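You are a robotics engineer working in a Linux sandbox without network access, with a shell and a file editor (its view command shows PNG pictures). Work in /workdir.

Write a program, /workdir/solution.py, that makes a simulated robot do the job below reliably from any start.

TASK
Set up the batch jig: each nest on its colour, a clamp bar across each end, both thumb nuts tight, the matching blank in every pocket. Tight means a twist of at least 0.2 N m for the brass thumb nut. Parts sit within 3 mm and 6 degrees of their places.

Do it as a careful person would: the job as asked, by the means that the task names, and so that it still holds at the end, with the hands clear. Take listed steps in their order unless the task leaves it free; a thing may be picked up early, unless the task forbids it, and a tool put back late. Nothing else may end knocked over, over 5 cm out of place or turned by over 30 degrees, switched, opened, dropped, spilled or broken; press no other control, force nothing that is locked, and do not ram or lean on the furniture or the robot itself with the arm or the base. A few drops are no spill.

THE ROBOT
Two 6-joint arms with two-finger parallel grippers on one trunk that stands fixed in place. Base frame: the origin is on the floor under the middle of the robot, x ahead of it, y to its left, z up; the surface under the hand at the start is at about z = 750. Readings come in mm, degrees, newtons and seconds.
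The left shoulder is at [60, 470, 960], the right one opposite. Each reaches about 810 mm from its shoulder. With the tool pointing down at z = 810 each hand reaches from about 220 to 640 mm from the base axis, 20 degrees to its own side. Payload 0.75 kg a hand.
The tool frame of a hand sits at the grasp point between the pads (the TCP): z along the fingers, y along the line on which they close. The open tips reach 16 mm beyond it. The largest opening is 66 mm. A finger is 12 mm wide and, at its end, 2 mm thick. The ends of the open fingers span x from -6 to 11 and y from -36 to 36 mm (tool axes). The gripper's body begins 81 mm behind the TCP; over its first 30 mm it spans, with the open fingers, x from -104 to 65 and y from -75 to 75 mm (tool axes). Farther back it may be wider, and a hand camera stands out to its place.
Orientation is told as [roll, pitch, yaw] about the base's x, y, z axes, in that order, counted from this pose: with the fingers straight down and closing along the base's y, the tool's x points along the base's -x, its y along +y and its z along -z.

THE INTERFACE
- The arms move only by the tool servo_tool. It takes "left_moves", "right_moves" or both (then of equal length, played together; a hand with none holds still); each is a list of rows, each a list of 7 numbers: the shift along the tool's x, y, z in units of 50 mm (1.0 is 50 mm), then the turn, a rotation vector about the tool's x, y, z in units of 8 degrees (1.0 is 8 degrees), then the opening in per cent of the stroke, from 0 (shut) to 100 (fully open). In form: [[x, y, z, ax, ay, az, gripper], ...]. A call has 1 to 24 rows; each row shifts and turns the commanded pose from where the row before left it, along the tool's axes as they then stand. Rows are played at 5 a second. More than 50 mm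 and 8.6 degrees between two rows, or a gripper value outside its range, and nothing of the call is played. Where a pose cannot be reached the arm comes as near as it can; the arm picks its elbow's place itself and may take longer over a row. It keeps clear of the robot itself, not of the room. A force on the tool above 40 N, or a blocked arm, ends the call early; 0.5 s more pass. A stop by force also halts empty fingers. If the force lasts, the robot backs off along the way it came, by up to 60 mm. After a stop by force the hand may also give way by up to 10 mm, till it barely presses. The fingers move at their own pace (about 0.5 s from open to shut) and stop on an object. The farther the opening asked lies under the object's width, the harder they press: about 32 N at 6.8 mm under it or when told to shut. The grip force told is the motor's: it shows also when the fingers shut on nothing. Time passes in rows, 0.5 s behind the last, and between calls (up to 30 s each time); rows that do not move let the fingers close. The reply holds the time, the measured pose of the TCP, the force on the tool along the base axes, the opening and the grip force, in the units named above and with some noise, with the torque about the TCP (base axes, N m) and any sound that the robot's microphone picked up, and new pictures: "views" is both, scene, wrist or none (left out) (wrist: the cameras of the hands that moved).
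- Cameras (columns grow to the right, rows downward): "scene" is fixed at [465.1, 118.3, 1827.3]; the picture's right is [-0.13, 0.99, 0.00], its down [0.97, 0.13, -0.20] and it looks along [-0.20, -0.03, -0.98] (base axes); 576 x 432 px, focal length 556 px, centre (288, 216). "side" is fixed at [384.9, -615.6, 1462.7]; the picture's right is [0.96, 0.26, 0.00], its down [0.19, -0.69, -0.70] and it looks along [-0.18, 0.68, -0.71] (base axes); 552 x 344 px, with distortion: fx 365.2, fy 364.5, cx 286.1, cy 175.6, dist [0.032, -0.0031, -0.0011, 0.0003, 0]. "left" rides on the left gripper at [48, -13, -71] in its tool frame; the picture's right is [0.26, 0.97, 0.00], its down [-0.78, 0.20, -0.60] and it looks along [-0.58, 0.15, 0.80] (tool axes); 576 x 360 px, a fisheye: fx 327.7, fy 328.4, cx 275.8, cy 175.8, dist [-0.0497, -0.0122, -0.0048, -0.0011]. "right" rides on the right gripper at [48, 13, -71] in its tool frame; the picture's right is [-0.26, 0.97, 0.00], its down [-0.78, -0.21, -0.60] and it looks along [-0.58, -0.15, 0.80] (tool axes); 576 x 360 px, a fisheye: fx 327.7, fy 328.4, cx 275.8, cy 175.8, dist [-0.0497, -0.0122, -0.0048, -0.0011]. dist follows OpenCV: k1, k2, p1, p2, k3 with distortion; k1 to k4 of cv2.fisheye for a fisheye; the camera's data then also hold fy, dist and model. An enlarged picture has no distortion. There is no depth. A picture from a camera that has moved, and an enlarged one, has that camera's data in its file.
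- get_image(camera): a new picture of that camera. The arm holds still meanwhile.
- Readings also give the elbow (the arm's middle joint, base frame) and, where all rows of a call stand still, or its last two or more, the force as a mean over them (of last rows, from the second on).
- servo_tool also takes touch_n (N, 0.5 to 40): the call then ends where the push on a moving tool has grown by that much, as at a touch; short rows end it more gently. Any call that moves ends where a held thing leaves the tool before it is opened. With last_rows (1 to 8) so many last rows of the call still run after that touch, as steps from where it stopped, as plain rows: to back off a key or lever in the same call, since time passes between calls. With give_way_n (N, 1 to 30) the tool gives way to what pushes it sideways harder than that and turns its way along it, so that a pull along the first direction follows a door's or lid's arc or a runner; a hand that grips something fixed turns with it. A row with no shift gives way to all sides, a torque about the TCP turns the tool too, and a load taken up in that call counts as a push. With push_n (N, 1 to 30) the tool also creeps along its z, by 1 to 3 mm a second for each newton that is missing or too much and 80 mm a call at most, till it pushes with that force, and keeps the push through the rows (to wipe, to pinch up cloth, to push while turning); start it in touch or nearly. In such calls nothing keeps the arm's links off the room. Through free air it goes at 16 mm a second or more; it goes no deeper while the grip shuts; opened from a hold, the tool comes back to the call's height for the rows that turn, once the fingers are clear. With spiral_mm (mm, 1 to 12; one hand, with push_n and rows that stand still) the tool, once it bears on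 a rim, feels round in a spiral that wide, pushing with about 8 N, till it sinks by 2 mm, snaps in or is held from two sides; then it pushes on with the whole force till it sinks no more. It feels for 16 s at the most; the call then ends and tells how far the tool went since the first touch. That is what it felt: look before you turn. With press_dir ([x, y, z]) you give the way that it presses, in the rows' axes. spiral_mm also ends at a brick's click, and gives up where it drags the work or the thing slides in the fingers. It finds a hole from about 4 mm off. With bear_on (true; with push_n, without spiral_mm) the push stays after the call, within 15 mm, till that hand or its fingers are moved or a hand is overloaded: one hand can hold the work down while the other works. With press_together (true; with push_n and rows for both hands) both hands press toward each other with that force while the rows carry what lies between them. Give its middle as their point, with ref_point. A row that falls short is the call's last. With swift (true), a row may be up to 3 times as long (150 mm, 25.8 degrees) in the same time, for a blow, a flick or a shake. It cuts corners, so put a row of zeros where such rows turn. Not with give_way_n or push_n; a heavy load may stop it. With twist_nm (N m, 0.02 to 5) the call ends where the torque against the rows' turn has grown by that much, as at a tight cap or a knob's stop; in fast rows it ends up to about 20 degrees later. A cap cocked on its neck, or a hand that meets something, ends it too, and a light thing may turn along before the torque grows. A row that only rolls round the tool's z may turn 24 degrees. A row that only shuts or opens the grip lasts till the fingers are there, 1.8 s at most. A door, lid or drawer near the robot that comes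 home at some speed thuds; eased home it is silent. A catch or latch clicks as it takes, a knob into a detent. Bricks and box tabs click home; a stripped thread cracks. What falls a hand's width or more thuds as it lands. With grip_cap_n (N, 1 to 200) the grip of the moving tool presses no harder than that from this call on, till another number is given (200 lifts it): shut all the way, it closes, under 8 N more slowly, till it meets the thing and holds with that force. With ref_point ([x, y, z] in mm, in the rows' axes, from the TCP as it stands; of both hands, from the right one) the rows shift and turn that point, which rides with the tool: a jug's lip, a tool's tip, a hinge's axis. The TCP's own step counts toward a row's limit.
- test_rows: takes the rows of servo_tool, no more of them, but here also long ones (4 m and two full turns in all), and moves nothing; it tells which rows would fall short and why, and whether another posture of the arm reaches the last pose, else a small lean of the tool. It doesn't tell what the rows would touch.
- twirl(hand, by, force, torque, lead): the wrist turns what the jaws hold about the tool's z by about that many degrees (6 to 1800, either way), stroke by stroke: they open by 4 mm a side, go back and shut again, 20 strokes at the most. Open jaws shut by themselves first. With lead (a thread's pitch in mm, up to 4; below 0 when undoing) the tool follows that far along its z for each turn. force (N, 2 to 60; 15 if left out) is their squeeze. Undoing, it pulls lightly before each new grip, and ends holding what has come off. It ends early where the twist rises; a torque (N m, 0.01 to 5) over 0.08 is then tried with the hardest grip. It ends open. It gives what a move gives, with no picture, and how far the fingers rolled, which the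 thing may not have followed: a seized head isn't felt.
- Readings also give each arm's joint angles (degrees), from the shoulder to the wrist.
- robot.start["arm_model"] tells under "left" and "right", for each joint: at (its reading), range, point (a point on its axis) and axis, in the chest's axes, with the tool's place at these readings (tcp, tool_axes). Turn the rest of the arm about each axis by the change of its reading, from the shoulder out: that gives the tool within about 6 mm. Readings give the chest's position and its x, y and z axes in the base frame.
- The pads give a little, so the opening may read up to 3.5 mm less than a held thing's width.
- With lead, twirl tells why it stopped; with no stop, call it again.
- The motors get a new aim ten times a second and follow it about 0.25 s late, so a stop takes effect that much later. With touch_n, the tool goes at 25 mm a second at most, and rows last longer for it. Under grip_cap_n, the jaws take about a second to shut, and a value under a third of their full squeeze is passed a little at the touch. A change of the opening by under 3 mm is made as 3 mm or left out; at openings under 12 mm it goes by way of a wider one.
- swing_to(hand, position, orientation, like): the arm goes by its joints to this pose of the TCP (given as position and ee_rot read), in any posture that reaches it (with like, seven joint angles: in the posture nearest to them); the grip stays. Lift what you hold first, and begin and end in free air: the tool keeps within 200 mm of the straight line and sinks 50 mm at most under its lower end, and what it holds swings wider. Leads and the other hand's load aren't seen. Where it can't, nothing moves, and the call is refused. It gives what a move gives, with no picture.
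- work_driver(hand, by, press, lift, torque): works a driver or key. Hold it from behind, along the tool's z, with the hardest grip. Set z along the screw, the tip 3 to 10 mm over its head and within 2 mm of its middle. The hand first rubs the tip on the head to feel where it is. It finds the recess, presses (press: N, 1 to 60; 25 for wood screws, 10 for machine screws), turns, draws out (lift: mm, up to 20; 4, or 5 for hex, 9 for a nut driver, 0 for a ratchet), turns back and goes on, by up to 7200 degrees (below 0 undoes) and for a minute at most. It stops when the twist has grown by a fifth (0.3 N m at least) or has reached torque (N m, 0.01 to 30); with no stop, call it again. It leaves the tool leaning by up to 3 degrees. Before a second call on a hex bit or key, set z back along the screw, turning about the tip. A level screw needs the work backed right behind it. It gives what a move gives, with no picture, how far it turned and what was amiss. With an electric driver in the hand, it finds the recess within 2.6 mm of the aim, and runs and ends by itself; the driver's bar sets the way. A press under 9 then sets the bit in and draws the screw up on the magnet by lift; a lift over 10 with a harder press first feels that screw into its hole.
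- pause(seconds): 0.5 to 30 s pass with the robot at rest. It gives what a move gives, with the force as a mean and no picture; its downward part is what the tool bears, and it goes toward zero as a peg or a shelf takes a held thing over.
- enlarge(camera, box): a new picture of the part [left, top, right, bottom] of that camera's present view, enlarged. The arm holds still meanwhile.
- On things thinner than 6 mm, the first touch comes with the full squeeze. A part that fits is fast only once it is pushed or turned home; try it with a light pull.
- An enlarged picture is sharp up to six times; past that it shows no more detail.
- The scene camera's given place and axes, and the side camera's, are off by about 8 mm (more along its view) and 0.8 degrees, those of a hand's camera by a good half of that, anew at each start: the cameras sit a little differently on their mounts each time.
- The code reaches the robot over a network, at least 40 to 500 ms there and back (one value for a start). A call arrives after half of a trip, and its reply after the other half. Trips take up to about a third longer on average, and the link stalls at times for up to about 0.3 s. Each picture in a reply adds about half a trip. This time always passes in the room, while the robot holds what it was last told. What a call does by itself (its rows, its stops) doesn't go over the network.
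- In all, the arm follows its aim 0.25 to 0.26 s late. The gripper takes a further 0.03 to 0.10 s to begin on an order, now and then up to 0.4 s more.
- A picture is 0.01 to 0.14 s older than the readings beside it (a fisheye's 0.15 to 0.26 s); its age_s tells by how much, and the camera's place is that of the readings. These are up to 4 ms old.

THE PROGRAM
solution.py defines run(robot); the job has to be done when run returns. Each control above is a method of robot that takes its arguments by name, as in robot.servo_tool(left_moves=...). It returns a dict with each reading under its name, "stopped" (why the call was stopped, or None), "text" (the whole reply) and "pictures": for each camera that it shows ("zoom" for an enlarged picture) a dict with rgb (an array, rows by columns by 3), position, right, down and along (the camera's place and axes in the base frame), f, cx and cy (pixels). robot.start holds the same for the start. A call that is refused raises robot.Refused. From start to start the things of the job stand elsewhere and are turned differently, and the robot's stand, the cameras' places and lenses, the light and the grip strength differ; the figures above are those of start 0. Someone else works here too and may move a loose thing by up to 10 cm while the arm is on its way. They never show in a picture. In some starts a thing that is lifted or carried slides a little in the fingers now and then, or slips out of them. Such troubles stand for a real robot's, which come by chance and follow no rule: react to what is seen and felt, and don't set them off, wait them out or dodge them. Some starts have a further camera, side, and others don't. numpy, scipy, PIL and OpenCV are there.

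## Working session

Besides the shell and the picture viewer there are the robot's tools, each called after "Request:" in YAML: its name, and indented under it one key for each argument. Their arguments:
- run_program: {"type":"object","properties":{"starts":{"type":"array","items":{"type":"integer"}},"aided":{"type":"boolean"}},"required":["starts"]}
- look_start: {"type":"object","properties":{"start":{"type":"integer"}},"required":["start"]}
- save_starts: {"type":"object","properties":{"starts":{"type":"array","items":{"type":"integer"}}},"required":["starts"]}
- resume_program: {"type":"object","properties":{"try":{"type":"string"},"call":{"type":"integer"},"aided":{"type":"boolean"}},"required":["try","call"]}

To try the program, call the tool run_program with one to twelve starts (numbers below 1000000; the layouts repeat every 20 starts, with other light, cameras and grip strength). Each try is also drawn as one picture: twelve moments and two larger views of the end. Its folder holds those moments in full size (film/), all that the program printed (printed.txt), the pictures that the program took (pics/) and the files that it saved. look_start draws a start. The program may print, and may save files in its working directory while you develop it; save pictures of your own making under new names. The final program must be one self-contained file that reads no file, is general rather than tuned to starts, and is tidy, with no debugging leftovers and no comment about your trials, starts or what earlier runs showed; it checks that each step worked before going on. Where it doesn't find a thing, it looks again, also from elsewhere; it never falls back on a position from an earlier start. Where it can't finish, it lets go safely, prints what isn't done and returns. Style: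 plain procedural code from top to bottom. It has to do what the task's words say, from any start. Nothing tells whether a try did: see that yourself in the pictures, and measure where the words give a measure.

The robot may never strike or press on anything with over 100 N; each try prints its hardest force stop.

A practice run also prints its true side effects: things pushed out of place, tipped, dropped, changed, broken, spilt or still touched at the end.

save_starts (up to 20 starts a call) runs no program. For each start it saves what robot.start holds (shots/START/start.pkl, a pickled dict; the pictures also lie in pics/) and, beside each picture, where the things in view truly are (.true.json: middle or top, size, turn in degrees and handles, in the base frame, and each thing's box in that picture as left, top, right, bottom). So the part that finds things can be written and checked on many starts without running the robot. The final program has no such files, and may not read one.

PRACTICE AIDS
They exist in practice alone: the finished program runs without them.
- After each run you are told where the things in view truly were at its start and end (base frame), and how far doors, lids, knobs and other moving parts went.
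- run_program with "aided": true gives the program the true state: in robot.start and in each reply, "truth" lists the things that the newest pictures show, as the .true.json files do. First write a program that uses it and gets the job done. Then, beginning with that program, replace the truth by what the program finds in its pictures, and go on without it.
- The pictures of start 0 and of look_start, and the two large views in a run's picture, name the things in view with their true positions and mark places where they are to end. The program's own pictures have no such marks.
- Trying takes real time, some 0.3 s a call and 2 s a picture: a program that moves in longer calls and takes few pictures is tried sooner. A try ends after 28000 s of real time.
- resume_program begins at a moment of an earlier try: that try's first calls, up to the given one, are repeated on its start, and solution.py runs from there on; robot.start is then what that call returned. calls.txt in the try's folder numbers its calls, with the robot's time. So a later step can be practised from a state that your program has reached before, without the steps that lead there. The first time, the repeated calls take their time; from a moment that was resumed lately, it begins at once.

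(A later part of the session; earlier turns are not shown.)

```bash
cd /workdir; cat src/f_survey.py src/g_plan.py
```

```text
# ---------------------------------------------------------------- finding the things

SURE = 0.62     # the score from which a sighting needs no second look


def make_seats():
    """Every place on the jig, in the order of the job; entry: how high its way in begins."""
    seats = [(0 if y else 1, colour + ' nest', shift(0, y, PLATE), STUD - PLATE - 3 * bool(y))
             for colour, y in ROWS.items()]
    for x in (-PIN, PIN):
        seats += [(2, 'bar', shift(x, 0, PLATE + 10) @ turn('z', 90), STUD - PLATE - 10),
                  (3, 'nut', shift(x, 0, PLATE + 20), STUD - PLATE - 20)]
    seats += [(4, BLANK_FOR[colour], shift(x, y, PLATE), 10)
              for colour, y in ROWS.items() for x in POCKETS]
    return [Record(stage=stage, name=name, pose=pose, entry=entry, part=None, done=False)
            for stage, name, pose, entry in sorted(seats, key=lambda seat: seat[0])]


def scene_view(robot):
    """The fixed camera's picture, with the table pieced together from enlargements."""
    whole = robot.get_image(camera='scene')['pictures']['scene']
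    size = np.array(whole['rgb'].shape[1::-1])
    table = layer(np.array(list(itertools.product(range(170, 700, 10), range(-650, 651, 10)))), TABLE)
    pixels = project(make_view(whole), table)
    low, high, tile = np.maximum(pixels.min(0), 0), np.minimum(pixels.max(0), size), size / 3
    rgb = cv2.resize(whole['rgb'], None, fx=3, fy=3, interpolation=cv2.INTER_CUBIC)
    for corner in itertools.product(*(np.linspace(a, b - t, int(np.ceil((b - a) / t)))
                                      for a, b, t in zip(low, high, tile))):
        if ((pixels > corner) & (pixels < corner + tile)).all(1).sum() > 20:
            box = np.r_[corner, corner + tile].tolist()
            zoom = robot.enlarge(camera='scene', box=box)['pictures']['zoom']
            k = 3 * whole['f'] / zoom['f']
            offset = [3 * whole[c] - 0.5 - k * (zoom[c] - 0.5) for c in ('cx', 'cy')]
            cv2.warpAffine(zoom['rgb'], np.c_[k * np.eye(2), offset], rgb.shape[1::-1], rgb,
                           borderMode=cv2.BORDER_TRANSPARENT)
    return make_view(dict(whole, rgb=rgb, fy=3 * whole['f'], **{c: 3 * whole[c] for c in ('f', 'cx', 'cy')}))


def move_jig(world, pose):
    for thing in [p for p in world.parts if p.seat]:
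        thing.pose = pose @ inv(world.jig.pose) @ thing.pose
    world.jig.pose = pose


def survey_jig(world, view):
    if not any(part.seat for part in world.parts):
        best = sightings(view, 'jig', (200, -400), (700, 400), 4)[0]
        if best.score < 0.4:
            raise Trouble('the jig is not in sight')
        world.jig = Record(name='jig', pose=level(best.pose, TABLE))
        return
    old = world.jig.pose
    starts = sweep(view, 'jig', shift(z=TABLE), old[:2, 3] - 120, old[:2, 3] + 120,
                   heading(old) + np.arange(-45, 46, 2.5), 2, 8)
    best = max((fit(view, [(s @ inv(old) @ p, b) for p, b in assembly(world)], s, (5, 5, 0.5, 0.2, 0.2, 3))
                for s in [level(old, TABLE)] + starts), key=lambda f: f.share)
    move_jig(world, level(best.pose, TABLE))


def table_sightings(world, view, wanted, low, high, screens=(), count=40):
    """Sightings of parts that stand on the table; the long ones are found first."""
    long = [name for name in wanted if KINDS[name].symmetry == 180]
    found = [f for name in sorted(set(long)) for f in sightings(view, name, low, high, 5, screens, [world.jig])]
    taken = [world.jig] + choose(found, long, 0.5)
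    return found + [f for name in sorted(set(wanted) - set(long))
                    for f in sightings(view, name, low, high, count, screens, taken)]


def seat_sighting(view, seat, pose, screens):
    """A part in or over its seat, which is at this pose; lie is its pose in the seat's frame."""
    best = max((judge(view, seat.name, pose @ shift(z=z), (1, 1, 1.5, 1, 1, 1.5), screens)
                for z in np.linspace(0, seat.entry, 3)), key=lambda f: f.score)
    best.lie = inv(pose) @ best.pose
    high = 2.2 + (seat.entry if seat.name == 'nut' else 0)
    if -5 < best.lie[2, 3] < high and norm(best.lie[:2, 3]) < 2.5 and tilt(best.lie) < 4:
        best.seat = seat
    return best


def stray_sightings(world, view, name, low, high, screens, taken):
    """Sightings of a part that may have fallen: any way up, on the table, on the jig or in a seat."""
    screens = screens + assembly(world)
    found = [f for z, rest in itertools.product((0, 14, 26, 38), KINDS[name].rests)
             for f in sightings(view, name, low, high, 3, screens, taken, shift(z=TABLE + z) @ rest, [5] * 6)]
    exact, wide = height_map(world, 0), height_map(world, 20)
    found = [f for f in found for corners in [apply(f.pose, KINDS[name].solids[0].corners)]
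             if headroom(world.arms[0], exact, corners) > -11 and headroom(world.arms[0], wide, corners) < 15]
    for seat in world.seats:
        pose = world.jig.pose @ seat.pose
        if seat.name == name and not seat.part and (low < pose[:2, 3]).all() and (pose[:2, 3] < high).all():
            found.append(seat_sighting(view, seat, pose, screens))
            found[-1].score += 0.03
    return found


def look_closer(world, spot, missing, taken):
    """What a hand's camera sees round a spot on the table. It sees better than the fixed one."""
    for arm in sorted(world.arms, key=lambda arm: norm(shoulder(arm.side) - spot)):
        for q in viewing_postures(world, arm, spot, 1):
            park_arms(world, but=arm)
            travel(world, arm, q, 45)
            view = hand_view(arm)
            low, high = spot[:2] - 90, np.minimum(spot[:2] + 90, [far_edge(world) + 25, np.inf])
            screens = hand_screens(arm, view)
            found = table_sightings(world, view, missing, low, high, screens, 10)
            for name in sorted(set(missing) & world.handled):
                found += stray_sightings(world, view, name, low, high, screens, taken)
            for f in found:
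                f.score += 0.1
            return found
    return []


def take_seat(world, part, seat):
    part.pose = world.jig.pose @ seat.pose @ shift(z=seat.entry if seat.name == 'nut' else 0)
    part.seat, seat.part, seat.done = seat, part, seat.name != 'nut'


def list_parts(world, known, chosen):
    """Make the chosen sightings the loose parts, and stretch the job's bounds round them."""
    world.parts = list(known)
    for f in chosen:
        astray = tilt(f.pose) > 7 or f.pose[2, 3] > TABLE + 7
        world.parts.append(Record(name=f.name, pose=f.pose if astray else level(f.pose, TABLE),
                                  seat=None, astray=astray))
    if not world.handled:
        sure = [world.jig] + [f for f in chosen if f.score > SURE]
        corners = outline_points([body for thing in sure for body in bodies(thing.name, thing.pose)])
        world.bounds = corners[:, :2].min(0) + 3, corners[:, :2].max(0) - 3


def spots_to_search(world, traces, doubtful):
    """Where a part was last, where one may have been seen, and then all of the job's ground."""
    (_, right), (_, left) = world.bounds
    grid = [np.array([far_edge(world) - back, y, TABLE])
            for y in np.arange(right - 30, left + 90, 120) for back in (50, 175)]
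    start = (traces + [world.jig.pose[:3, 3]])[0]
    return [s for s in traces + doubtful + sorted(grid, key=lambda s: norm(s - start))
            if right - 160 < s[1] < left + 160]


def survey(world):
    """Find the jig and the loose parts anew; look for the doubtful ones from close by."""
    park_arms(world)
    view = scene_view(world.robot)
    survey_jig(world, view)
    wanted, held = [seat.name for seat in world.seats if not seat.part], [a.held for a in world.arms if a.held]
    for part in held:
        wanted.remove(part.name)
        part.pose = shift(z=TABLE)
    known = [part for part in world.parts if part.seat] + held
    before = [part for part in world.parts if not any(part is other for other in known)]
    found = table_sightings(world, view, wanted, np.array([170, -650]), np.array([far_edge(world) + 25, 650]))
    list_parts(world, known, choose(found, wanted, 0.3))
    for arm in world.arms:
        if not arm.calibrated:
            calibrate(world, arm)
    looked = []
    while len(sure := choose(found, wanted, SURE)) < len(wanted):
        missing = [name for name in wanted if wanted.count(name) > [f.name for f in sure].count(name)]
        traces = [np.r_[p.pose[:2, 3], TABLE] for p in before if p.name in missing
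                  and not any(f.name == p.name and apart(f.pose, p.pose) < 15 for f in sure)]
        doubtful = [f.pose[:3, 3] for f in choose(found, wanted, 0.3) if f.score <= SURE and tilt(f.pose) < 7]
        spot = next((s for s in spots_to_search(world, traces, doubtful)
                     if all(norm((s - t)[:2]) > 45 for t in looked)), None)
        if spot is None:
            break
        looked.append(spot)
        list_parts(world, known, sure)
        found = [f for f in found if f.score > SURE or norm((f.pose[:3, 3] - spot)[:2]) > 45]
        found += look_closer(world, spot, missing, [world.jig] + world.parts)
    chosen = choose(found, wanted, 0.52)
    list_parts(world, known, chosen)
    for f, part in zip(chosen, world.parts[len(known):]):
        if f.seat:
            take_seat(world, part, f.seat)


# ---------------------------------------------------------------- choosing arm and grip

HOVER = 42.0
LEANS = (0, 8, -8, 16, -16, 23, -23, 29, -29, 35, 40)
STEEP = (45, -45, 90, -90, 135, -135, 180)      # for parts that have fallen over
SPARE = 14.0    # how much wider than a part the fingers open


def grip_pose(name, lean, offset):
    """The tool's pose in the frame of a part that it grips, leaning about the closing line.
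    A nut is taken on the tool's axis, the rest in the middle of the pads. A hexagon that
    lies on a flat can only be taken across its corners."""
    if lean in STEEP:
        return (turn('z', 30 * (name == 'hexagon')) @ shift(z=KINDS[name].height - KINDS[name].pinch * 0.7)
                @ turn('y', -lean) @ DOWN @ shift(-PAD, 0, -9))
    height = KINDS[name].pinch + 5 * abs(np.sin(np.radians(lean))) + 2 * np.cos(np.radians(lean))
    return (shift(offset if lean >= 0 else -offset, 0, height) @ turn('y', -lean) @ DOWN
            @ shift(0 if name == 'nut' else -PAD, 0, -14))


def alike(name, pose):
    """The poses in which a part looks and fits the same."""
    ends = [pose]
    if tilt(pose) > 45 and name != 'nut':
        ends.append(pose @ shift(z=KINDS[name].height) @ turn('x', 180))
    return [end @ turn('z', a) for end in ends for a in range(0, 360, KINDS[name].symmetry or 15)]


def strain(q):
    """How awkward a posture is: a stretched arm, a straight or a twisted wrist."""
    return ((max(0, 42 - q[2]) / 20) ** 2 + (max(0, q[1] - 60) / 4) ** 2 + (max(0, 40 - abs(q[4])) / 18) ** 2
            + (q[3] / 110) ** 2 + 0.5 * (q[4] < 0) + (max(0, abs(q[5]) - 150) / 15) ** 2)


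def stances(world, name, pose, gap, without, leans=LEANS, lift=0.0):
    """For each arm and grip, the best way to have the hand on a part that lies at this pose."""
    maps = [height_map(world, margin, without) for margin in (2, 6, 12)]
    points, table = hand_points(gap), {}
    for arm, lean, offset in itertools.product(world.arms, leans, KINDS[name].offsets):
        grip, options = grip_pose(name, lean, offset), []
        if norm(shoulder(arm.side)[:2] - pose[:2, 3]) > 630 + 3.5 * abs(lean) - offset:
            continue
        for way in alike(name, pose):
            tool = shift(z=lift) @ way @ grip
            if tool[2, 2] < -0.6 and abs(tool[2, 1]) < 0.45:
                options += [(strain(q) + 20 * tool[2, 1] ** 2 + world.doubt * world.dice.random(), way, tool, q)
                            for q in postures(arm, tool) if q[1] < 66 and q[2] > 22 and abs(q[4]) > 14]
        for cost, way, tool, q in sorted(options, key=lambda option: option[0]):
            key, hand = (arm.name, lean, offset), apply(tool, points)
            if key in table and table[key].cost < cost:
                break
            high = [h for h in postures(arm, shift(z=HOVER + 18) @ tool) if abs(h - q).max() < 45]
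            if high and headroom(arm, maps[0], hand) > 0:
                cost += sum(p for p, m in zip((1.0, 0.3), maps[1:]) if headroom(arm, m, hand) < 0)
                if key not in table or cost < table[key].cost:
                    table[key] = Record(arm=arm, key=key, cost=cost, pose=way, grip=grip, joints=q)
    return table


def release_height(world, seat):
    """A nest next to a seated one is let go above it, and slides down its pins."""
    beside = [s for s in world.seats if s.part and 'nest' in s.name and apart(s.pose, seat.pose) < 50]
    return 10.5 if 'nest' in seat.name and beside else seat.entry - 0.5 if seat.name == 'nut' else 0.0


def seat_stances(world, seat):
    return stances(world, seat.name, world.jig.pose @ seat.pose, KINDS[seat.name].width + 5, [],
                   lift=release_height(world, seat))


def part_stances(world, part, pose=None):
    steep = STEEP if part.astray and tilt(part.pose) > 45 else ()
    return stances(world, part.name, part.pose if pose is None else pose,
                   KINDS[part.name].width + SPARE, [part], steep or LEANS)


def best_move(start, end, care):
    """The cheapest grip that serves at both ends; care weighs the end."""
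    moves = [Record(cost=start[key].cost + care * (end[key].cost + min(abs(key[1]) / 32, 1.3) ** 2
                                                   + (key[2] / 36) ** 2), start=start[key], end=end[key])
             for key in start if key in end]
    return min(moves, key=lambda move: move.cost, default=Record(cost=np.inf))


def free_spots(world, part, count, rest=np.eye(4)):
    """Bare places among the job's things, those that both arms reach best first."""
    heights, (low, high) = height_map(world, 14, [part]), world.bounds
    points, spots = outline_points(bodies(part.name, shift(z=0.5) @ rest)), []
    symmetry = 360 if 45 < tilt(rest) < 135 else KINDS[part.name].symmetry
    places = sorted(itertools.product(np.arange(low[0], high[0], 12), np.arange(low[1], high[1], 12)),
                    key=lambda p: max(norm(shoulder(side)[:2] - p) for side in (1, -1)))
    for place in places:
        if all(norm(spot[:2, 3] - place) > 35 for spot in spots):
            for angle in range(0, symmetry or 1, 45 if symmetry in (90, 360) else 30):
                pose = shift(*place, TABLE) @ turn('z', angle)
                body = apply(pose, points)
                if (body[:, :2] > low).all() and (body[:, :2] < high).all() \
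                        and headroom(world.arms[0], heights, body) > 0:
                    spots.append(pose @ rest)
        if len(spots) >= count:
            break
    return spots


def route(world, part, start, ends, rest):
    """The first move of a part on its way to one of the ends, which are (seat, stances):
    straight there, or to a spot on the table from which another grip takes it on."""
    best = min((Record(move=best_move(start, end, 2), part=part, seat=seat) for seat, end in ends),
               key=lambda step: step.move.cost)
    best.cost = best.move.cost
    if best.cost > 3 + 3 * part.astray:
        for spot in free_spots(world, part, 48 if part.astray else 20, rest):
            between = part_stances(world, part, spot)
            first = best_move(start, between, 0.5)
            cost = 2.5 + first.cost + min(best_move(between, end, 2).cost for _, end in ends)
            if cost < best.cost:
                best = Record(cost=cost, move=first, part=part, seat=None)
    return best


def plan(world, seats):
    """The next move. A part that has fallen is first stood on the table again."""
    for part in world.parts:
        if part.astray and not part.seat:
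            ends = [(None, part_stances(world, part, spot)) for spot in free_spots(world, part, 24)]
            step = route(world, part, part_stances(world, part), ends, KINDS[part.name].rests[:2][-1])
            if step.cost < np.inf:
                return step
    ends = [(seat, seat_stances(world, seat)) for seat in seats]
    options = [(part, part_stances(world, part), [end for end in ends if end[0].name == part.name and end[1]])
               for part in world.parts if not part.seat and not part.astray
               and part.name in [seat.name for seat in seats]]
    options = [(min(best_move(start, end, 2).cost for _, end in ends), part, start, ends)
               for part, start, ends in options if start and ends]
    for _, part, start, ends in sorted(options, key=lambda option: option[0]):
        step = route(world, part, start, ends, np.eye(4))
        if step.cost < np.inf:
            return step
    raise Trouble('no %s can be found and brought to its place' % seats[0].name)
```

```bash
cd /workdir; cat src/h_handle.py src/i_seat.py src/j_job.py
```

```text
# ---------------------------------------------------------------- taking and putting down

def nearest_alike(name, pose, like):
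    """The same pose of a part, turned by its symmetry to come nearest to the other."""
    angle, step = heading(inv(like) @ pose), KINDS[name].symmetry
    return pose @ turn('z', -(step * np.round(angle / step) if step else angle))


def locate(world, arm, part):
    """Find a loose part under the hand; tells whether it still lies where it was thought to."""
    view, old = hand_view(arm), part.pose
    screens = hand_screens(arm, view)
    if part.astray:
        found = [judge(view, part.name, shift(x, y) @ old, [3] * 6, screens + assembly(world), 6)
                 for x, y in itertools.product((-4, 0, 4), repeat=2)]
    else:
        others = [p for p in world.parts if p is not part and not p.seat]
        found = [judge(view, part.name, f.pose, (3, 3, 1, 0.5, 0.5, 3), screens)
                 for f in sightings(view, part.name, old[:2, 3] - 20, old[:2, 3] + 20, 3, screens, others)]
    best = max(found, key=lambda f: f.score, default=None)
    if not best or best.score < (0.42 if part.astray else 0.5):
        raise Trouble('the %s is not where it was' % part.name)
    part.pose = nearest_alike(part.name, best.pose, old)
    return apart(part.pose, old) < 8 and abs(heading(inv(old) @ part.pose)) < 8


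def grips(arm, name):
    return -3 < arm.gap - KINDS[name].width < 4.5


def pick(world, part, stance):
    """Lift a part; gives False, with the hand empty, if it has been moved."""
    arm, opening = stance.arm, KINDS[part.name].width + SPARE
    park_arms(world, but=arm)
    set_gap(arm, opening)
    part.pose = stance.pose
    travel(world, arm, raised(arm, stance.joints, HOVER))
    if not locate(world, arm, part):
        return False
    tool = part.pose @ stance.grip
    depth = outline_points(bodies(part.name, part.pose))[:, 2].max() - apply(tool, hand_points(0))[:, 2].min()
    approach(arm, shift(z=min(depth + 4, 30)) @ tool, 1.3)
    if lower(arm, tool) > 3:
        raise Trouble('something is in the way of the fingers at the %s' % part.name)
    world.handled.add(part.name)
    set_gap(arm, 0)
    if not grips(arm, part.name):
        set_gap(arm, opening)
        raise Trouble('the fingers missed the %s' % part.name)
    miss = (inv(tool) @ tool_pose(arm))[:3, 3] * [1, 0, 1]
    arm.held, arm.hold, arm.key = part, shift(*-miss) @ inv(stance.grip), stance.key
    rise(arm, HOVER)
    return True


def measure_hold(arm, view):
    """How the part sits in the fingers; it may have slid or swung between the pads."""
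    name, tool = arm.held.name, view.pose @ inv(arm.mount)
    if not grips(arm, name):
        raise Trouble('the %s has slipped' % name)

    def attempt(hold):
        return fit(view, bodies(name, tool @ hold), tool @ hold, (2, 0.7, 1.5, 1, 2, 1),
                   fingers(tool, arm.gap), 5)

    best = attempt(arm.hold)
    if best.share < 0.75:
        slides = [shift(PAD + x, 0, 14 + z) @ turn('y', a) @ shift(-PAD, 0, -14) @ arm.hold
                  for x, z, a in itertools.product((-4, 0, 4), (-2, 2, 6), (-6, 0, 6))]
        best = max([best] + [attempt(hold) for hold in slides], key=lambda f: f.share)
    if best.share < 0.4:
        raise Trouble('the %s does not show in the fingers' % name)
    arm.hold = inv(tool) @ best.pose
    return best.share


def let_go(arm, spare):
    """Open, and leave the part where it is."""
    part = arm.held
    part.pose, arm.held = tool_pose(arm) @ arm.hold, None
    set_gap(arm, arm.gap + 1 + spare)
    rise(arm, HOVER)


def put_down(world, stance):
    """Set the held part on a bare place; the table straightens one that has swung in the fingers."""
    arm, part, tool = stance.arm, stance.arm.held, stance.pose @ stance.grip
    travel(world, arm, raised(arm, stance.joints, HOVER))
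    approach(arm, shift(z=12) @ tool, 3)
    if not any(lower(arm, shift(z=z) @ tool) > 1.5 for z in (3, -2, -5, -8)):
        raise Trouble('the %s finds no ground' % part.name)
    if tool_pose(arm)[2, 3] > tool[2, 3] + 11:
        raise Trouble('something lies where the %s was to go' % part.name)
    let_go(arm, SPARE - 4)
    part.astray = tilt(stance.pose) > 45
    part.pose = stance.pose if part.astray else level(part.pose, TABLE)


def set_aside(world, arm):
    """Get rid of the held part, so that it can be taken anew."""
    name = arm.held.name
    for rest in KINDS[name].rests:
        for spot in free_spots(world, arm.held, 40, rest):
            options = stances(world, name, spot, KINDS[name].width + SPARE, [arm.held], arm.key[1:2])
            if arm.key in options:
                park_arms(world, but=arm)
                return put_down(world, options[arm.key])
    raise Trouble('there is no room to put the %s down' % name)


# ---------------------------------------------------------------- seating

def sight_jig(world, arm, view):
    seen = find_jig(world, arm, view, 0)
    if seen.share < 0.6:
        seen = max(seen, find_jig(world, arm, view, 20), key=lambda f: f.share)
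    if seen.share < 0.45:
        raise Trouble('the jig is not where it was')
    move_jig(world, seen.pose)


def seat_pose(world, arm, view, seat):
    """Where the seat is by this picture. A pocket goes with its nest, which has some play."""
    sight_jig(world, arm, view)
    pose = world.jig.pose @ seat.pose
    if seat.name not in BLANK_FOR.values():
        return pose
    nest = next(s for s in world.seats if 'nest' in s.name and abs(s.pose[1, 3] - seat.pose[1, 3]) < 1)
    drawn = world.jig.pose @ nest.pose
    seen = fit(view, bodies(nest.name, drawn), drawn, (0.6, 0.6, 0.3, 0.1, 0.1, 0.4),
               hand_screens(arm, view) + assembly(world, nest.part), 2)
    return seen.pose @ inv(drawn) @ pose


def aim(world, arm, seat, like):
    """The tool's pose that has the held part in its seat, by a new picture."""
    view = hand_view(arm)
    measure_hold(arm, view)
    if KINDS[seat.name].height > 10:
        close_view(arm, view, bodies(seat.name, tool_pose(arm) @ arm.hold))
    return nearest_alike(seat.name, seat_pose(world, arm, view, seat), like) @ inv(arm.hold)


def sideways(arm, tool):
    """How far the held part's corners are from lying straight over their places."""
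    corners = KINDS[arm.held.name].solids[0].corners
    foot = corners[corners[:, 2] <= corners[:, 2].min()]
    return norm((apply(tool_pose(arm) @ arm.hold, foot) - apply(tool @ arm.hold, foot))[:, :2], axis=1).max()


def line_up(world, arm, seat, like, nudge):
    """Bring the held part to just over its way in; gives the tool's pose in the seat."""
    tolerance = 0.35 if seat.name in BLANK_FOR.values() else 0.8
    tool = aim(world, arm, seat, like) @ nudge
    for attempt in range(5):
        approach(arm, shift(z=seat.entry + (6 if seat.name == 'nut' else 4)) @ tool, 2 * tolerance)
        tool = aim(world, arm, seat, like) @ nudge
        if sideways(arm, tool) < tolerance * (1.3 + 0.25 * attempt):
            break
    return tool


def look_in_seat(world, arm, seat, part):
    view = hand_view(arm)
    seen = seat_sighting(view, seat, seat_pose(world, arm, view, seat),
                         hand_screens(arm, view) + assembly(world, part))
    if seen.score < 0.4 or not seen.seat:
        raise Trouble('the %s does not sit in its place' % part.name)
    return seen.lie


def feel_for_pocket(arm, tool):
    """Rub a blank that has caught on the rim round till it sinks; gives the tool's new goal."""
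    play_rows(arm, [[0.0] * 7] * 3, push_n=4, spiral_mm=3, press_dir=(-tool_pose(arm)[2, :3]).tolist())
    return shift(*(tool_pose(arm) - tool)[:2, 3]) @ tool


def slide_home(arm, seat, tool, rest):
    """Lower the part step by step; tells whether it got down without catching."""
    return (all(lower(arm, shift(z=z) @ tool) < 2 for z in np.arange(seat.entry - 4, rest, -8))
            and lower(arm, shift(z=rest - 1.5) @ tool) < 3.4)


def insert(world, stance, seat):
    """Put the held part in its seat; a nut is started on the tip of its stud."""
    arm, part, rest = stance.arm, stance.arm.held, release_height(world, seat)
    travel(world, arm, raised(arm, stance.joints, HOVER + seat.entry - rest - 6))
    for x, y in ((0, 0), (0, 0), (0.6, 0), (-0.6, 0), (0, 0.6), (0, -0.6)):
        tool = line_up(world, arm, seat, stance.pose, shift(x, y))
        if part.name == 'nut':
            if lower(arm, shift(z=rest - 3) @ tool) < 1:
                lower(arm, shift(z=rest - 6) @ tool)
            swing(arm, rolled(arm, arm.aim, min(arm.aim[5] * arm.side + 45, 170)))
            break
        if slide_home(arm, seat, tool, rest):
            break
        if part.name in BLANK_FOR.values() and tool_pose(arm)[2, 3] > tool[2, 3] + seat.entry - 3:
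            tool = feel_for_pocket(arm, tool)
            if slide_home(arm, seat, tool, rest):
                break
        rise(arm, seat.entry + 8 + tool[2, 3] - tool_pose(arm)[2, 3])
    else:
        raise Trouble('the %s does not go into its place' % part.name)
    let_go(arm, 6)
    look_in_seat(world, arm, seat, part)
    take_seat(world, part, seat)


# ---------------------------------------------------------------- tightening

PITCH = 1.25
TIGHT = 0.3    # N m as read, which includes the friction of the wrist


def rolled(arm, q, roll):
    """The posture with the last joint at this angle, counted in the sense that tightens."""
    return np.r_[q[:5], roll * arm.side]


def free_rolls(world, stance, nut):
    """The longest stretch through which the hand can roll on the nut."""
    arm, heights = stance.arm, height_map(world, 3, [nut])
    points, runs = hand_points(KINDS['nut'].width + SPARE), [[]]
    for roll in range(-160, 161, 10):
        tool = shift(z=-7) @ tool_pose(arm, rolled(arm, stance.joints, roll))
        if abs(tool[2, 1]) < 0.2 and headroom(arm, heights, apply(tool, points)) > 0:
            runs[-1].append(roll)
        else:
            runs.append([])
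    run = max(runs, key=len)
    if len(run) < 4:
        raise Trouble('there is no room to turn the nut')
    return run[0], run[-1]


def take_nut(arm, goal, roll):
    """Open, roll back, come onto the nut again if the hand has strayed, and shut."""
    set_gap(arm, KINDS['nut'].width + SPARE)
    swing(arm, rolled(arm, arm.joints + arm.sag, roll))
    if norm((tool_pose(arm) - tool_pose(arm, goal))[:3, 3] * [1, 1, 0.7]) > 1.8:
        approach(arm, tool_pose(arm, rolled(arm, goal, roll)))
        swing(arm, arm.joints + arm.sag)
    set_gap(arm, 0)
    if not grips(arm, 'nut'):
        raise Trouble('the fingers missed the nut on its stud')


def wrench(arm):
    """Turn on in small steps; gives the hardest twist before the pads slip."""
    start, twists = arm.aim, [0.0]
    while len(twists) < 9 and max(twists) < TIGHT and grips(arm, 'nut'):
        swing(arm, rolled(arm, start, start[5] * arm.side + 3.5 * len(twists)))
        twists.append(-arm.moment @ tool_pose(arm)[:3, 2])
    return max(twists)


def tighten(world, seat):
    """Run the nut down stroke by stroke, then twist it tight."""
    nut, options = seat.part, part_stances(world, seat.part)
    if not options:
        raise Trouble('no hand reaches the nut on its stud')
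    stance = min(options.values(), key=lambda option: option.cost + abs(option.key[1]) / 4)
    arm, (first, last) = stance.arm, free_rolls(world, stance, nut)
    park_arms(world, but=arm)
    set_gap(arm, KINDS['nut'].width + SPARE)
    travel(world, arm, raised(arm, stance.joints, HOVER))
    height = np.clip(look_in_seat(world, arm, seat, nut)[2, 3], 0, seat.entry)
    home = nearest_alike('nut', world.jig.pose @ seat.pose, stance.pose) @ stance.grip
    rows = int(np.ceil((last - first) / 13.4))
    turned, twists = 0.0, [0.0]
    while twists[-1] < TIGHT and sum(twist > 0.8 * TIGHT for twist in twists) < 3:
        if turned > 10 * 360 or len(twists) > 10:
            raise Trouble('the nut does not get tight')
        goal = posture(arm, shift(z=max(height - PITCH * turned / 360, 0)) @ home, stance.joints)
        take_nut(arm, goal, first)
        stopped = twists[-1] > 0.15 or play_rows(
            arm, [[0, 0, 0, 0, 0, (last - first) / rows / 8, 0]] * rows, twist_nm=0.15)
        turned += arm.joints[5] * arm.side - first
        if stopped:
            take_nut(arm, goal, first)
            twists.append(wrench(arm))
    set_gap(arm, KINDS['nut'].width + SPARE)
    rise(arm, HOVER)
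    travel(world, arm, raised(arm, stance.joints, HOVER))
    if look_in_seat(world, arm, seat, nut)[2, 3] > 3:
        raise Trouble('the nut binds before it is down on the bar')
    nut.pose, seat.done = world.jig.pose @ seat.pose, True


# ---------------------------------------------------------------- the job

def work(world):
    """Fill the seats in their order."""
    while not all(seat.done for seat in world.seats):
        waiting = [seat for seat in world.seats if not seat.done]
        waiting = [seat for seat in waiting if seat.stage == waiting[0].stage]
        loose_nuts = [seat for seat in waiting if seat.part]
        if loose_nuts:
            tighten(world, loose_nuts[0])
            continue
        step = plan(world, waiting)
        world.moves += 1
        if world.moves > 70:
            raise Trouble('the parts do not get to their places')
        if not pick(world, step.part, step.move.start):
            continue
        if step.seat:
            insert(world, step.move.end, step.seat)
        else:
            put_down(world, step.move.end)


def inspect(world):
    """Look the filled jig over from above; a blank that does not show has to be found again."""
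    spot = world.jig.pose[:3, 3]
    arm = min(world.arms, key=lambda arm: norm(shoulder(arm.side) - spot))
    doubted = [seat for seat in world.seats if seat.name in BLANK_FOR.values()]
    park_arms(world, but=arm)
    set_gap(arm, 70)
    for q in viewing_postures(world, arm, spot, 3):
        travel(world, arm, q, 45)
        view = hand_view(arm)
        sight_jig(world, arm, view)
        seen = [seat_sighting(view, seat, seat.part.pose, hand_screens(arm, view) + assembly(world, seat.part))
                for seat in doubted]
        doubted = [seat for seat, f in zip(doubted, seen) if f.score < 0.4 or not f.seat]
        if not doubted:
            return
    for seat in doubted:
        seat.part.seat, seat.part, seat.done = None, None, False
    raise Trouble('the %s has left its pocket' % doubted[0].name)


def clear_hands(world):
    """Lift the hands away from whatever they were at, and note what has slipped from them."""
    for arm in world.arms:
        command(arm, world.robot.pause, seconds=0.5)
        low = tool_pose(arm)[2, 3] < TABLE + 90
        if arm.held and not grips(arm, arm.held.name):
            arm.held.pose, arm.held = tool_pose(arm) @ arm.hold, None
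        elif low and not arm.held and arm.gap < 30:
            set_gap(arm, arm.gap + 8)
        if low:
            rise(arm, HOVER)


def empty_hands(world):
    for arm in world.arms:
        if arm.held:
            set_aside(world, arm)


def finish(world):
    setbacks, fresh = [], bool(world.jig)
    while setbacks.count(sum(seat.done for seat in world.seats)) < 8 and len(setbacks) < 25:
        try:
            if not fresh:
                clear_hands(world)
                survey(world)
            empty_hands(world)
            work(world)
            inspect(world)
            break
        except Trouble as reason:
            print('Looking again:', reason)
            setbacks.append(sum(seat.done for seat in world.seats))
            world.doubt, fresh = min(0.3 * setbacks.count(setbacks[-1]), 1.5), False
    for step in (clear_hands, empty_hands, park_arms):
        try:
            step(world)
        except Trouble as reason:
            print('While clearing up:', reason)
    undone = [seat.name for seat in world.seats if not seat.done]
    print('Not done: ' + ', '.join(undone) if undone else 'The jig is set up.')


def run(robot):
    world = Record(robot=robot, arms=[make_arm(robot, 'left', -1), make_arm(robot, 'right', 1)],
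                   jig=None, parts=[], seats=make_seats(), bounds=None, handled=set(), moves=0, doubt=0,
                   dice=np.random.default_rng(0))
    finish(world)
```

```bash
cd /workdir; cat tools/wrap.py tools/dv.py tools/an19.py tools/build.py; cat dev_solution.py; cat resume.txt; ls runs; nproc; free -g
```

```text
"""Development wrapper: runs jig.py with logging."""
import sys, os, pickle, time, traceback, types, copy, json
import numpy as np, cv2
np.set_printoptions(precision=2, suppress=True, linewidth=200)
SRC = open('/workdir/jig.py').read()
J = types.ModuleType('jig'); sys.modules['jig'] = J
exec(compile(SRC, 'jig.py', 'exec'), J.__dict__)
NAMES={'jig plate':'jig','red nest':'red nest','green nest':'green nest','blue nest':'blue nest','clamp bar':'bar','brass thumb nut':'nut','brass seal':'seal','copper hexagon':'hexagon','aluminium cube':'cube'}
S = types.SimpleNamespace(n=0, last=None, world=None, truth=[], depth=0, calls=[], quiet=0)
OUT = open('log.txt', 'w')
def log(*a, show=False):
    t = '%4d %6.1f %s%s' % (S.n, S.last.get('clock', 0), '  ' * S.depth, ' '.join(str(x) for x in a))
    OUT.write(t + '\n'); OUT.flush()
    if show: print(t)
class Proxy:
    def __init__(s, robot): s._r = robot; s.start = robot.start; s.Refused = robot.Refused
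    def __getattr__(s, name):
        f = getattr(s._r, name)
        def call(**k):
            t0 = time.time()
            try: r = f(**k)
            except s.Refused as e:
                log('REFUSED', name, k, e, show=True); raise
            S.n += 1; S.last = dict(S.last, **r); r['real'] = time.time() - t0
            if r.get('pictures') and 'truth' in r: S.truth = r['truth']
            S.calls.append((S.n, name, k, {a: b for a, b in r.items() if a != 'pictures'}))
            if r.get('stopped'): log('STOPPED', name, r['stopped'][:160])
            for line in r.get('text', '').split('\n'):
                if 'sound' in line.lower() or 'heard' in line.lower(): log('SOUND', line[:200])
            return r
        return call
def snapshot(world):
    robots = world.robot; world.robot = None
    for a in world.arms: a.robot = None
    data = pickle.dumps(world)
    world.robot = robots
    for a in world.arms: a.robot = robots
    return data
def true_near(name, pose):
    c = [t for t in S.truth if NAMES.get(t['name']) == name]
    if not c: return ''
    t = min(c, key=lambda t: np.hypot(*(np.array(t['centre'][:2]) - pose[:2, 3])))
    return 'true %s z%s yaw %s tilt %s' % (t['centre'][:2], t['foot_top_z'][0], t['yaw'], t['tilt'])
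def P(pose): return '%s h%.1f t%.1f' % (pose[:3, 3].round(1), J.heading(pose), J.tilt(pose))
def hook(name, before=None, after=None):
    if not hasattr(J, name): return
    f = getattr(J, name)
    def g(*a, **k):
        n0, t0 = S.n, time.process_time()
        if before:
            m = before(*a, **k)
            if m: log(name, m)
        S.depth += 1
        try: r = f(*a, **k)
        except J.Trouble as e:
            if not getattr(e, 'told', 0): e.told = 1; log('TROUBLE in', name, ':', e)
            raise
        finally: S.depth -= 1
        if after:
            m = after(r, *a, **k)
            if m: log(name, '->', m, '(%d calls %.1fs)' % (S.n - n0, time.process_time() - t0) if S.n - n0 > 8 or time.process_time() - t0 > 1.5 else '')
        return r
    setattr(J, name, g)
os.makedirs('views', exist_ok=True); os.makedirs('ck', exist_ok=True)
def save_view(r, arm=None, *a, **k):
    if S.world is None: return
    if isinstance(arm, Proxy): arm = None
    pic = S.last['pictures']; pic = dict(pic[list(pic)[0]] if len(pic) == 1 or not hasattr(arm, 'name') else pic[arm.name])
    if not hasattr(arm, 'name'): pic = dict(rgb=np.clip(r.rgb, 0, 255).astype(np.uint8), scene=dict(vars(r), rgb=None))
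    pic['rgb'] = cv2.imencode('.png', pic['rgb'])[1]
    pickle.dump(dict(pic=pic, arm=getattr(arm, 'name', None), world=snapshot(S.world), truth=S.truth, pose=r.pose), open('views/%04d.pkl' % S.n, 'wb'))
def checkpoint(world, *a, **k):
    S.world = world
    open('ck/%04d.pkl' % S.n, 'wb').write(snapshot(world))
    return ' '
def lean_of(st): return '%s lean %.0f off %.0f q %s' % (st.arm.name, np.degrees(np.arcsin(st.grip[0, 2])), J.apply(st.grip, np.array([J.PAD, 0, 14]))[0], st.joints.round())
def install():
    hook('hand_view', after=save_view); hook('close_view', after=save_view); hook('scene_view', after=save_view)
    hook('survey', checkpoint, lambda r, w: 'jig %s %s\n' % (P(w.jig.pose), true_near('jig', w.jig.pose)) + '\n'.join('      %s %s' % (p.name, P(p.pose)) for p in w.parts if not p.seat))
    hook('calibrate', after=lambda r, w, a: '%s off %s base %s mount %s' % (a.name, a.offsets, a.base, J.to_six(np.linalg.inv(a.drawn_mount) @ a.mount)))
    hook('adjust_arm', after=lambda r, *a: str(r))
    hook('look_closer', after=lambda r, w, s, *a: '%s %s' % (s, ['%s %.2f %s' % (f.name, f.score, f.pose[:2, 3].round()) for f in r if f.score > .5]))
    hook('plan', checkpoint, lambda r, *a: '%s %s cost %.2f | %s' % (r.part.name, 'SEAT %s' % r.seat.pose[:2, 3] if r.seat else 'STAGE %s' % P(r.move.end.pose), r.cost, lean_of(r.move.end)))
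    hook('pick', lambda w, p, st: '%s %s %s' % (p.name, P(st.pose), lean_of(st)), lambda r, w, p, st: '%s gap %.1f' % (r, st.arm.gap))
    hook('locate', after=lambda r, w, a, p, *x: '%s %s %s' % (r, P(p.pose), true_near(p.name, p.pose)))
    hook('approach', after=lambda r, a, pose, *x, **k: 'miss %s' % J.to_six(np.linalg.inv(pose) @ J.tool_pose(a)))
    def lo(a, pose): S.xy = J.tool_pose(a)[:2, 3]
    hook('lower', lo, lambda r, a, pose: 'short %.2f drift %s F %s' % (r, J.tool_pose(a)[:2, 3] - S.xy, S.last[a.name + '_wrist_force']))
    def mh(a, v, *x): S.hold = a.hold
    hook('measure_hold', mh, lambda r, a, v, *x: 'change %s share %.2f gap %.1f %s' % (J.to_six(np.linalg.inv(S.hold) @ a.hold), r or 0, a.gap, true_near(a.held.name, J.tool_pose(a) @ a.hold)))
    J.print = lambda *a: log('PRINT', *a)
    f0 = J.fit
    def fit(*a, **k):
        S.fit = f0(*a, **k); return S.fit
    J.fit = fit
    hook('find_jig', after=lambda r, w, a, v, reach, *x: 'reach %s share %.2f n %d moved %s' % (reach, r.share, r.count, J.to_six(np.linalg.inv(w.jig.pose) @ r.pose)) if a.calibrated else '')
    hook('sideways', after=lambda r, a, tool: '%.2f %s' % (r, J.to_six(np.linalg.inv(tool @ a.hold) @ J.tool_pose(a) @ a.hold)))
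    hook('in_seat', after=lambda r, w, a, seat, part, *x: '%s %s' % (J.to_six(r), true_near(part.name, w.jig.pose @ seat.pose)))
    hook('insert', lambda *a: ' ', lambda r, *a: 'done'); hook('put_down', lambda *a: ' ', lambda r, *a: 'done')
    hook('tighten', checkpoint, lambda r, *a: 'done'); hook('travel'); hook('recover', lambda *a: ' ')
    hook('swing', after=lambda r, a, q: 'q5 %.0f M %.2f at %s gap %.1f' % (a.joints[5], -a.moment @ J.tool_pose(a)[:3, 2], J.tool_pose(a)[:3, 3].round(1), a.gap) if sys._getframe(2).f_code.co_name in ('tighten', 'stroke') else '')
def run(robot):
    open('jig_copy.txt', 'w').write(SRC)
    S.last = robot.start; S.truth = robot.start.get('truth', []); install(); t0 = time.time(); p = Proxy(robot)
    try:
        if robot.start['clock'] > 1:
            path = open('/workdir/resume.txt').read().strip(); S.n = int(os.path.basename(path)[:4])
            w = pickle.load(open(path, 'rb')); w.robot = p; S.world = w
            for a in w.arms: a.robot = p
            J.resume(w) if hasattr(J, 'resume') else J.finish(w) if hasattr(J, 'finish') else J.work(w)
        else: J.run(p)
    except Exception:
        log(traceback.format_exc()[-1500:]); print('CRASH', traceback.format_exc()[-150:])
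    finally:
        w = S.world
        log('END done %s/16 real %.0fs cpu %.0fs' % (sum(s.done for s in w.seats) if w else 0, time.time() - t0, time.process_time()), show=True)
        pickle.dump(S.calls, open('calls.pkl', 'wb'))
import sys,glob,pickle,json,time; sys.path.insert(0,'/workdir'); sys.path.insert(0,'/workdir/tools')
exec(open('/workdir/tools/build.py').read())
import jig as J
from jig import *
from PIL import Image
np.set_printoptions(precision=2,suppress=True,linewidth=200)
NAMES={'jig plate':'jig','red nest':'red nest','green nest':'green nest','blue nest':'blue nest','clamp bar':'bar','brass thumb nut':'nut','brass seal':'seal','copper hexagon':'hexagon','aluminium cube':'cube'}
def true_things(L):
    return [(NAMES[t['name']],shift(*t['centre'][:2],t['foot_top_z'][0])@turn('z',t['yaw'])) for t in L if t['name'] in NAMES]
def stitched(o):
    d=o['scene']['pictures']['scene']; big=dict(d); H,W=d['rgb'].shape[:2]
    rgb=cv2.resize(d['rgb'],None,fx=3,fy=3,interpolation=cv2.INTER_CUBIC)
    for t in o['tiles']:
        k=3*d['f']/t['f']
        A=np.array([[k,0,3*d['cx']-.5-k*(t['cx']-.5)],[0,k,3*d['cy']-.5-k*(t['cy']-.5)]])
        cv2.warpAffine(t['rgb'],A,(3*W,3*H),rgb,borderMode=cv2.BORDER_TRANSPARENT)
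    big.update(rgb=rgb,f=3*d['f'],cx=3*d['cx'],cy=3*d['cy']); big.pop('fy',None)
    return make_view(big)
def load_survey(s):
    o=pickle.load(open(glob.glob(f'/workdir/runs/02[01]_start{s}/survey.pkl')[0],'rb'))
    return o,stitched(o),true_things(o['scene']['truth'])
def draw(view,items,scale=2,screens=(),box=None):
    im=cv2.resize(np.clip(view.rgb,0,255).astype(np.uint8),None,fx=scale,fy=scale,interpolation=cv2.INTER_CUBIC)
    for model,col in items:
        P,*_=visible_edges(view,model,list(screens))
        for u in (project(view,P)+.5)*scale-.5: cv2.circle(im,(int(u[0]*16),int(u[1]*16)),12,col,-1,cv2.LINE_AA,4)
    if box is not None: im=im[int(box[1]*scale):int(box[3]*scale),int(box[0]*scale):int(box[2]*scale)]
    return im
def sheet(ims,cols,out='/workdir/view/a.png'):
    h=max(i.shape[0] for i in ims); w=max(i.shape[1] for i in ims); M=np.zeros((h*((len(ims)+cols-1)//cols),w*cols,3),np.uint8)
    for k,i in enumerate(ims): M[h*(k//cols):h*(k//cols)+i.shape[0],w*(k%cols):w*(k%cols)+i.shape[1]]=i
    Image.fromarray(M).save(out)
def label(im,t):
    im=np.ascontiguousarray(im); cv2.putText(im,t,(3,12),0,.42,(0,0,0),3); cv2.putText(im,t,(3,12),0,.42,(255,255,0),1); return im
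def rundir(run):
    import os
    return f'/workdir/runs/{run}' if os.path.isdir(f'/workdir/runs/{run}') else glob.glob(f'/workdir/runs/{run}*')[0]
def load_view(run,n):
    d=pickle.load(open(rundir(run)+'/views/%04d.pkl'%n,'rb'))
    pic=dict(d['pic']); pic['rgb']=cv2.imdecode(pic['rgb'],1); w=pickle.loads(d['world'])
    if 'scene' in pic: v=Record(**dict(pic['scene'],rgb=pic['rgb'].astype(np.float32)))
    else: v=make_view(pic,d['pose'])
    arm=next((a for a in w.arms if a.name==d['arm']),None)
    return v,w,arm,d['truth']
def views_of(run): return sorted(int(f[-8:-4]) for f in glob.glob(rundir(run)+'/views/*.pkl'))
def boxof(v,model,m=25):
    u=project(v,outline_points(model)); lo=np.maximum(u.min(0)-m,0); hi=np.minimum(u.max(0)+m,v.rgb.shape[1::-1]); return [*lo,*hi]
from dv import *
for s in range(100,120) if len(sys.argv)<2 else map(int,sys.argv[1:]):
    o,v,T=load_survey(s); robot=Record(start=o['start'])
    arms=[make_arm(robot,'left',-1),make_arm(robot,'right',1)]
    world=Record(arms=arms,jig=Record(name='jig',pose=[p for n,p in T if n=='jig'][0]),parts=[Record(name=n,pose=p,seat=None,astray=False) for n,p in T if n!='jig'],seats=make_seats(),doubt=0,dice=np.random.default_rng(0),bounds=None)
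    C=dict(pickle.load(open('/workdir/view/cands.pkl','rb')))[s]; j=max(C['jig'],key=lambda f:f.share); off=shift(*(world.jig.pose[:2,3]-j.pose[:2,3]))
    n1=[p for n,p in T if n=='nut'][0]; world.parts.append(Record(name='nut',pose=level(max([off@f.pose for f in C['nut'][:2]],key=lambda p:apart(p,n1)),TABLE),seat=None,astray=False))
    corners = outline_points([b for t in [world.jig] + world.parts for b in bodies(t.name, t.pose)]); world.bounds = corners[:, :2].min(0) + 3, corners[:, :2].max(0) - 3
    t0=time.time(); out=[]
    try:
      for n in range(40):
        left=[s_ for s_ in world.seats if not s_.part]
        if not left: break
        b=plan(world,[s_ for s_ in left if s_.stage==left[0].stage]); m=b.move
        lean=np.degrees(np.arcsin(m.start.grip[0,2])); out.append('%s%s%s%d/%d:%.1f'%(b.part.name[:3],'>' if b.seat else '~',m.start.arm.name[0].upper(),round(lean),abs(apply(m.start.grip,np.array([PAD,0,14]))[0])+.5,m.cost))
        b.part.pose=m.end.pose
        if b.seat: b.seat.part=b.part; b.part.seat=b.seat
    except Trouble as e: out.append('TROUBLE %s'%e)
    print(s,'%.0fs'%(time.time()-t0),len(out),' '.join(out),flush=True)
import glob
src=''.join(open(f).read() for f in sorted(glob.glob('/workdir/src/[a-z]_*.py'))).rstrip()+'\n'
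open('/workdir/jig.py','w').write(src)
import sys
sys.path.insert(0, '/workdir/tools')
from wrap import run
/workdir/runs/023_start7/ck/0163.pkl
002_start0
003_start0
004_start0
005_start11
005_start4
005_start7
006_start20
007_start20
008_start7
009_start7
010_start7
011_start7
012_start7
013_start7
014_start7
015_start7
016_start7
017_start7
018_start7
019_start12
020_start100
020_start101
020_start102
020_start103
020_start104
020_start105
020_start106
020_start107
020_start108
020_start109
021_start110
021_start111
021_start112
021_start113
021_start114
021_start115
021_start116
021_start117
021_start118
021_start119
022_start7
023_start7
024_start7
025_start11
025_start12
025_start4
025_start7
026_start0
026_start1
026_start10
026_start2
026_start3
026_start4
026_start6
026_start7
026_start8
026_start9
2
               total        used        free      shared  buff/cache   available
Mem:               3           0           3           0           0           3
Swap:              0           0           0
```

View /workdir/start0/pics/000_scene.png

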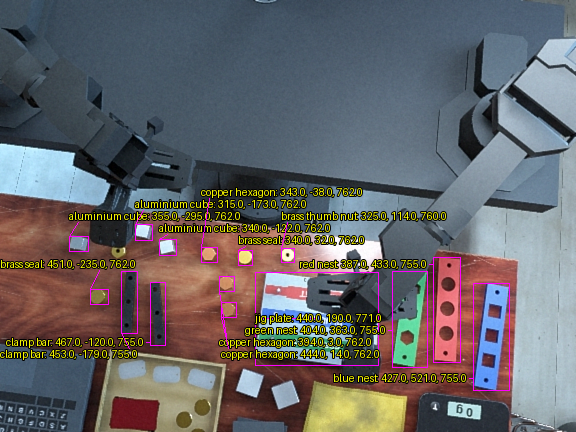

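```bash
cd /workdir/tools; time python an19.py 105 114 119 108 109 116; cat layouts.py | head -40
```

```text
105 0s 2 red>L-16/0:0.5 TROUBLE no green nest can be found and brought to its place
114 0s 5 gre>L-8/0:0.2 red>L-8/0:0.2 blu>L-8/0:0.2 bar>L8/22:0.9 TROUBLE no bar can be found and brought to its place
119 5s 17 red>L-16/0:0.5 gre>L40/24:6.6 blu>L-23/0:1.5 bar>R0/0:0.9 bar~R40/22:3.0 bar>L0/0:0.6 nut>R0/3:0.0 nut>R35/3:2.5 sea>R0/0:0.0 sea>R8/0:0.1 sea>R-16/0:0.6 cub>R-8/0:0.7 cub>R-23/0:1.1 cub>L-16/0:1.1 hex>R23/0:1.4 hex>R16/0:3.1 hex>R35/0:6.1
108 9s 24 gre>L0/0:0.0 red>L0/0:0.0 blu>L0/0:0.0 bar~R0/0:0.3 bar>L-29/22:4.0 bar~R-8/22:0.2 bar~L35/22:1.6 bar>L16/22:1.7 nut>L16/3:0.5 nut~R0/3:0.0 nut>L0/3:0.0 hex>L0/0:0.0 cub>L0/0:0.0 sea>L8/0:0.1 sea>L16/0:0.5 hex>L-29/0:2.8 sea~R16/0:0.1 sea>L0/0:0.0 cub~R0/0:0.0 cub>L0/0:0.6 cub~R0/0:0.0 cub>L0/0:0.6 hex~R0/0:0.0 hex>L0/0:0.6
109 9s 24 red>L0/0:0.3 gre>L0/0:0.0 blu>L0/0:0.0 bar~R-8/22:0.2 bar~L40/22:2.2 bar>L0/0:0.6 bar~R0/0:0.0 bar~L40/22:2.2 bar>L8/0:0.7 nut>R29/3:1.7 nut~R8/3:0.2 nut>L8/3:0.4 sea>L0/0:0.0 cub>L0/0:0.0 cub>L8/0:0.1 hex>L16/0:0.5 cub>L16/0:0.6 sea>R29/0:2.7 hex~R0/0:0.0 hex>L0/0:0.6 sea~R0/0:0.0 sea>L0/0:0.6 hex~R0/0:0.0 hex>L8/0:0.7
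116 5s 19 red>L0/0:0.0 gre>L0/0:1.3 blu>L0/0:0.0 bar~R8/0:0.0 bar>L0/0:0.6 bar~R40/22:2.6 bar>L23/22:2.2 nut>L23/3:1.1 nut>R29/3:2.1 sea>L0/0:0.0 hex>L0/0:0.0 cub>L0/0:0.0 sea>L0/0:0.0 cub>L0/0:0.0 hex>L8/0:0.1 sea>L-16/0:1.1 hex>L23/0:2.0 cub~R0/0:0.0 cub>L0/0:0.6
import json,glob,pickle,numpy as np
for i in range(20):
    T={}
    for f in glob.glob(f'shots/{i}/pics/*.true.json'):
        for t in json.load(open(f))['things']:
            T[(t['name'],tuple(t['centre']))]=t
    s=pickle.load(open(f'shots/{i}/start.pkl','rb'))
    print('==',i,len(T),list(s['pictures']), 'scene',s['pictures']['scene']['position'],s['pictures']['scene']['f'],s['pictures']['scene']['rgb'].shape, s['pictures']['scene'].get('model'), 'L',s['left_position'],'R',s['right_position'], s['chest position'])
    by={}
    for (n,c),t in T.items(): by.setdefault(n,[]).append(t)
    print('  '+'; '.join(n.split()[-1][:3]+('' if 'nest' not in n else n[0])+' '+' '.join('(%d,%d,%d|%d)'%(*t['centre'],t['yaw']) if 'jig' in n else '(%d,%d|%d)'%(*t['centre'][:2],t['yaw']) for t in v) for n,v in sorted(by.items())))
    print('  ',{tuple(v[0]['size']) for v in by.values()} if i<3 else '')
real	0m30.263s
user	0m28.312s
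sys	0m0.419s
```

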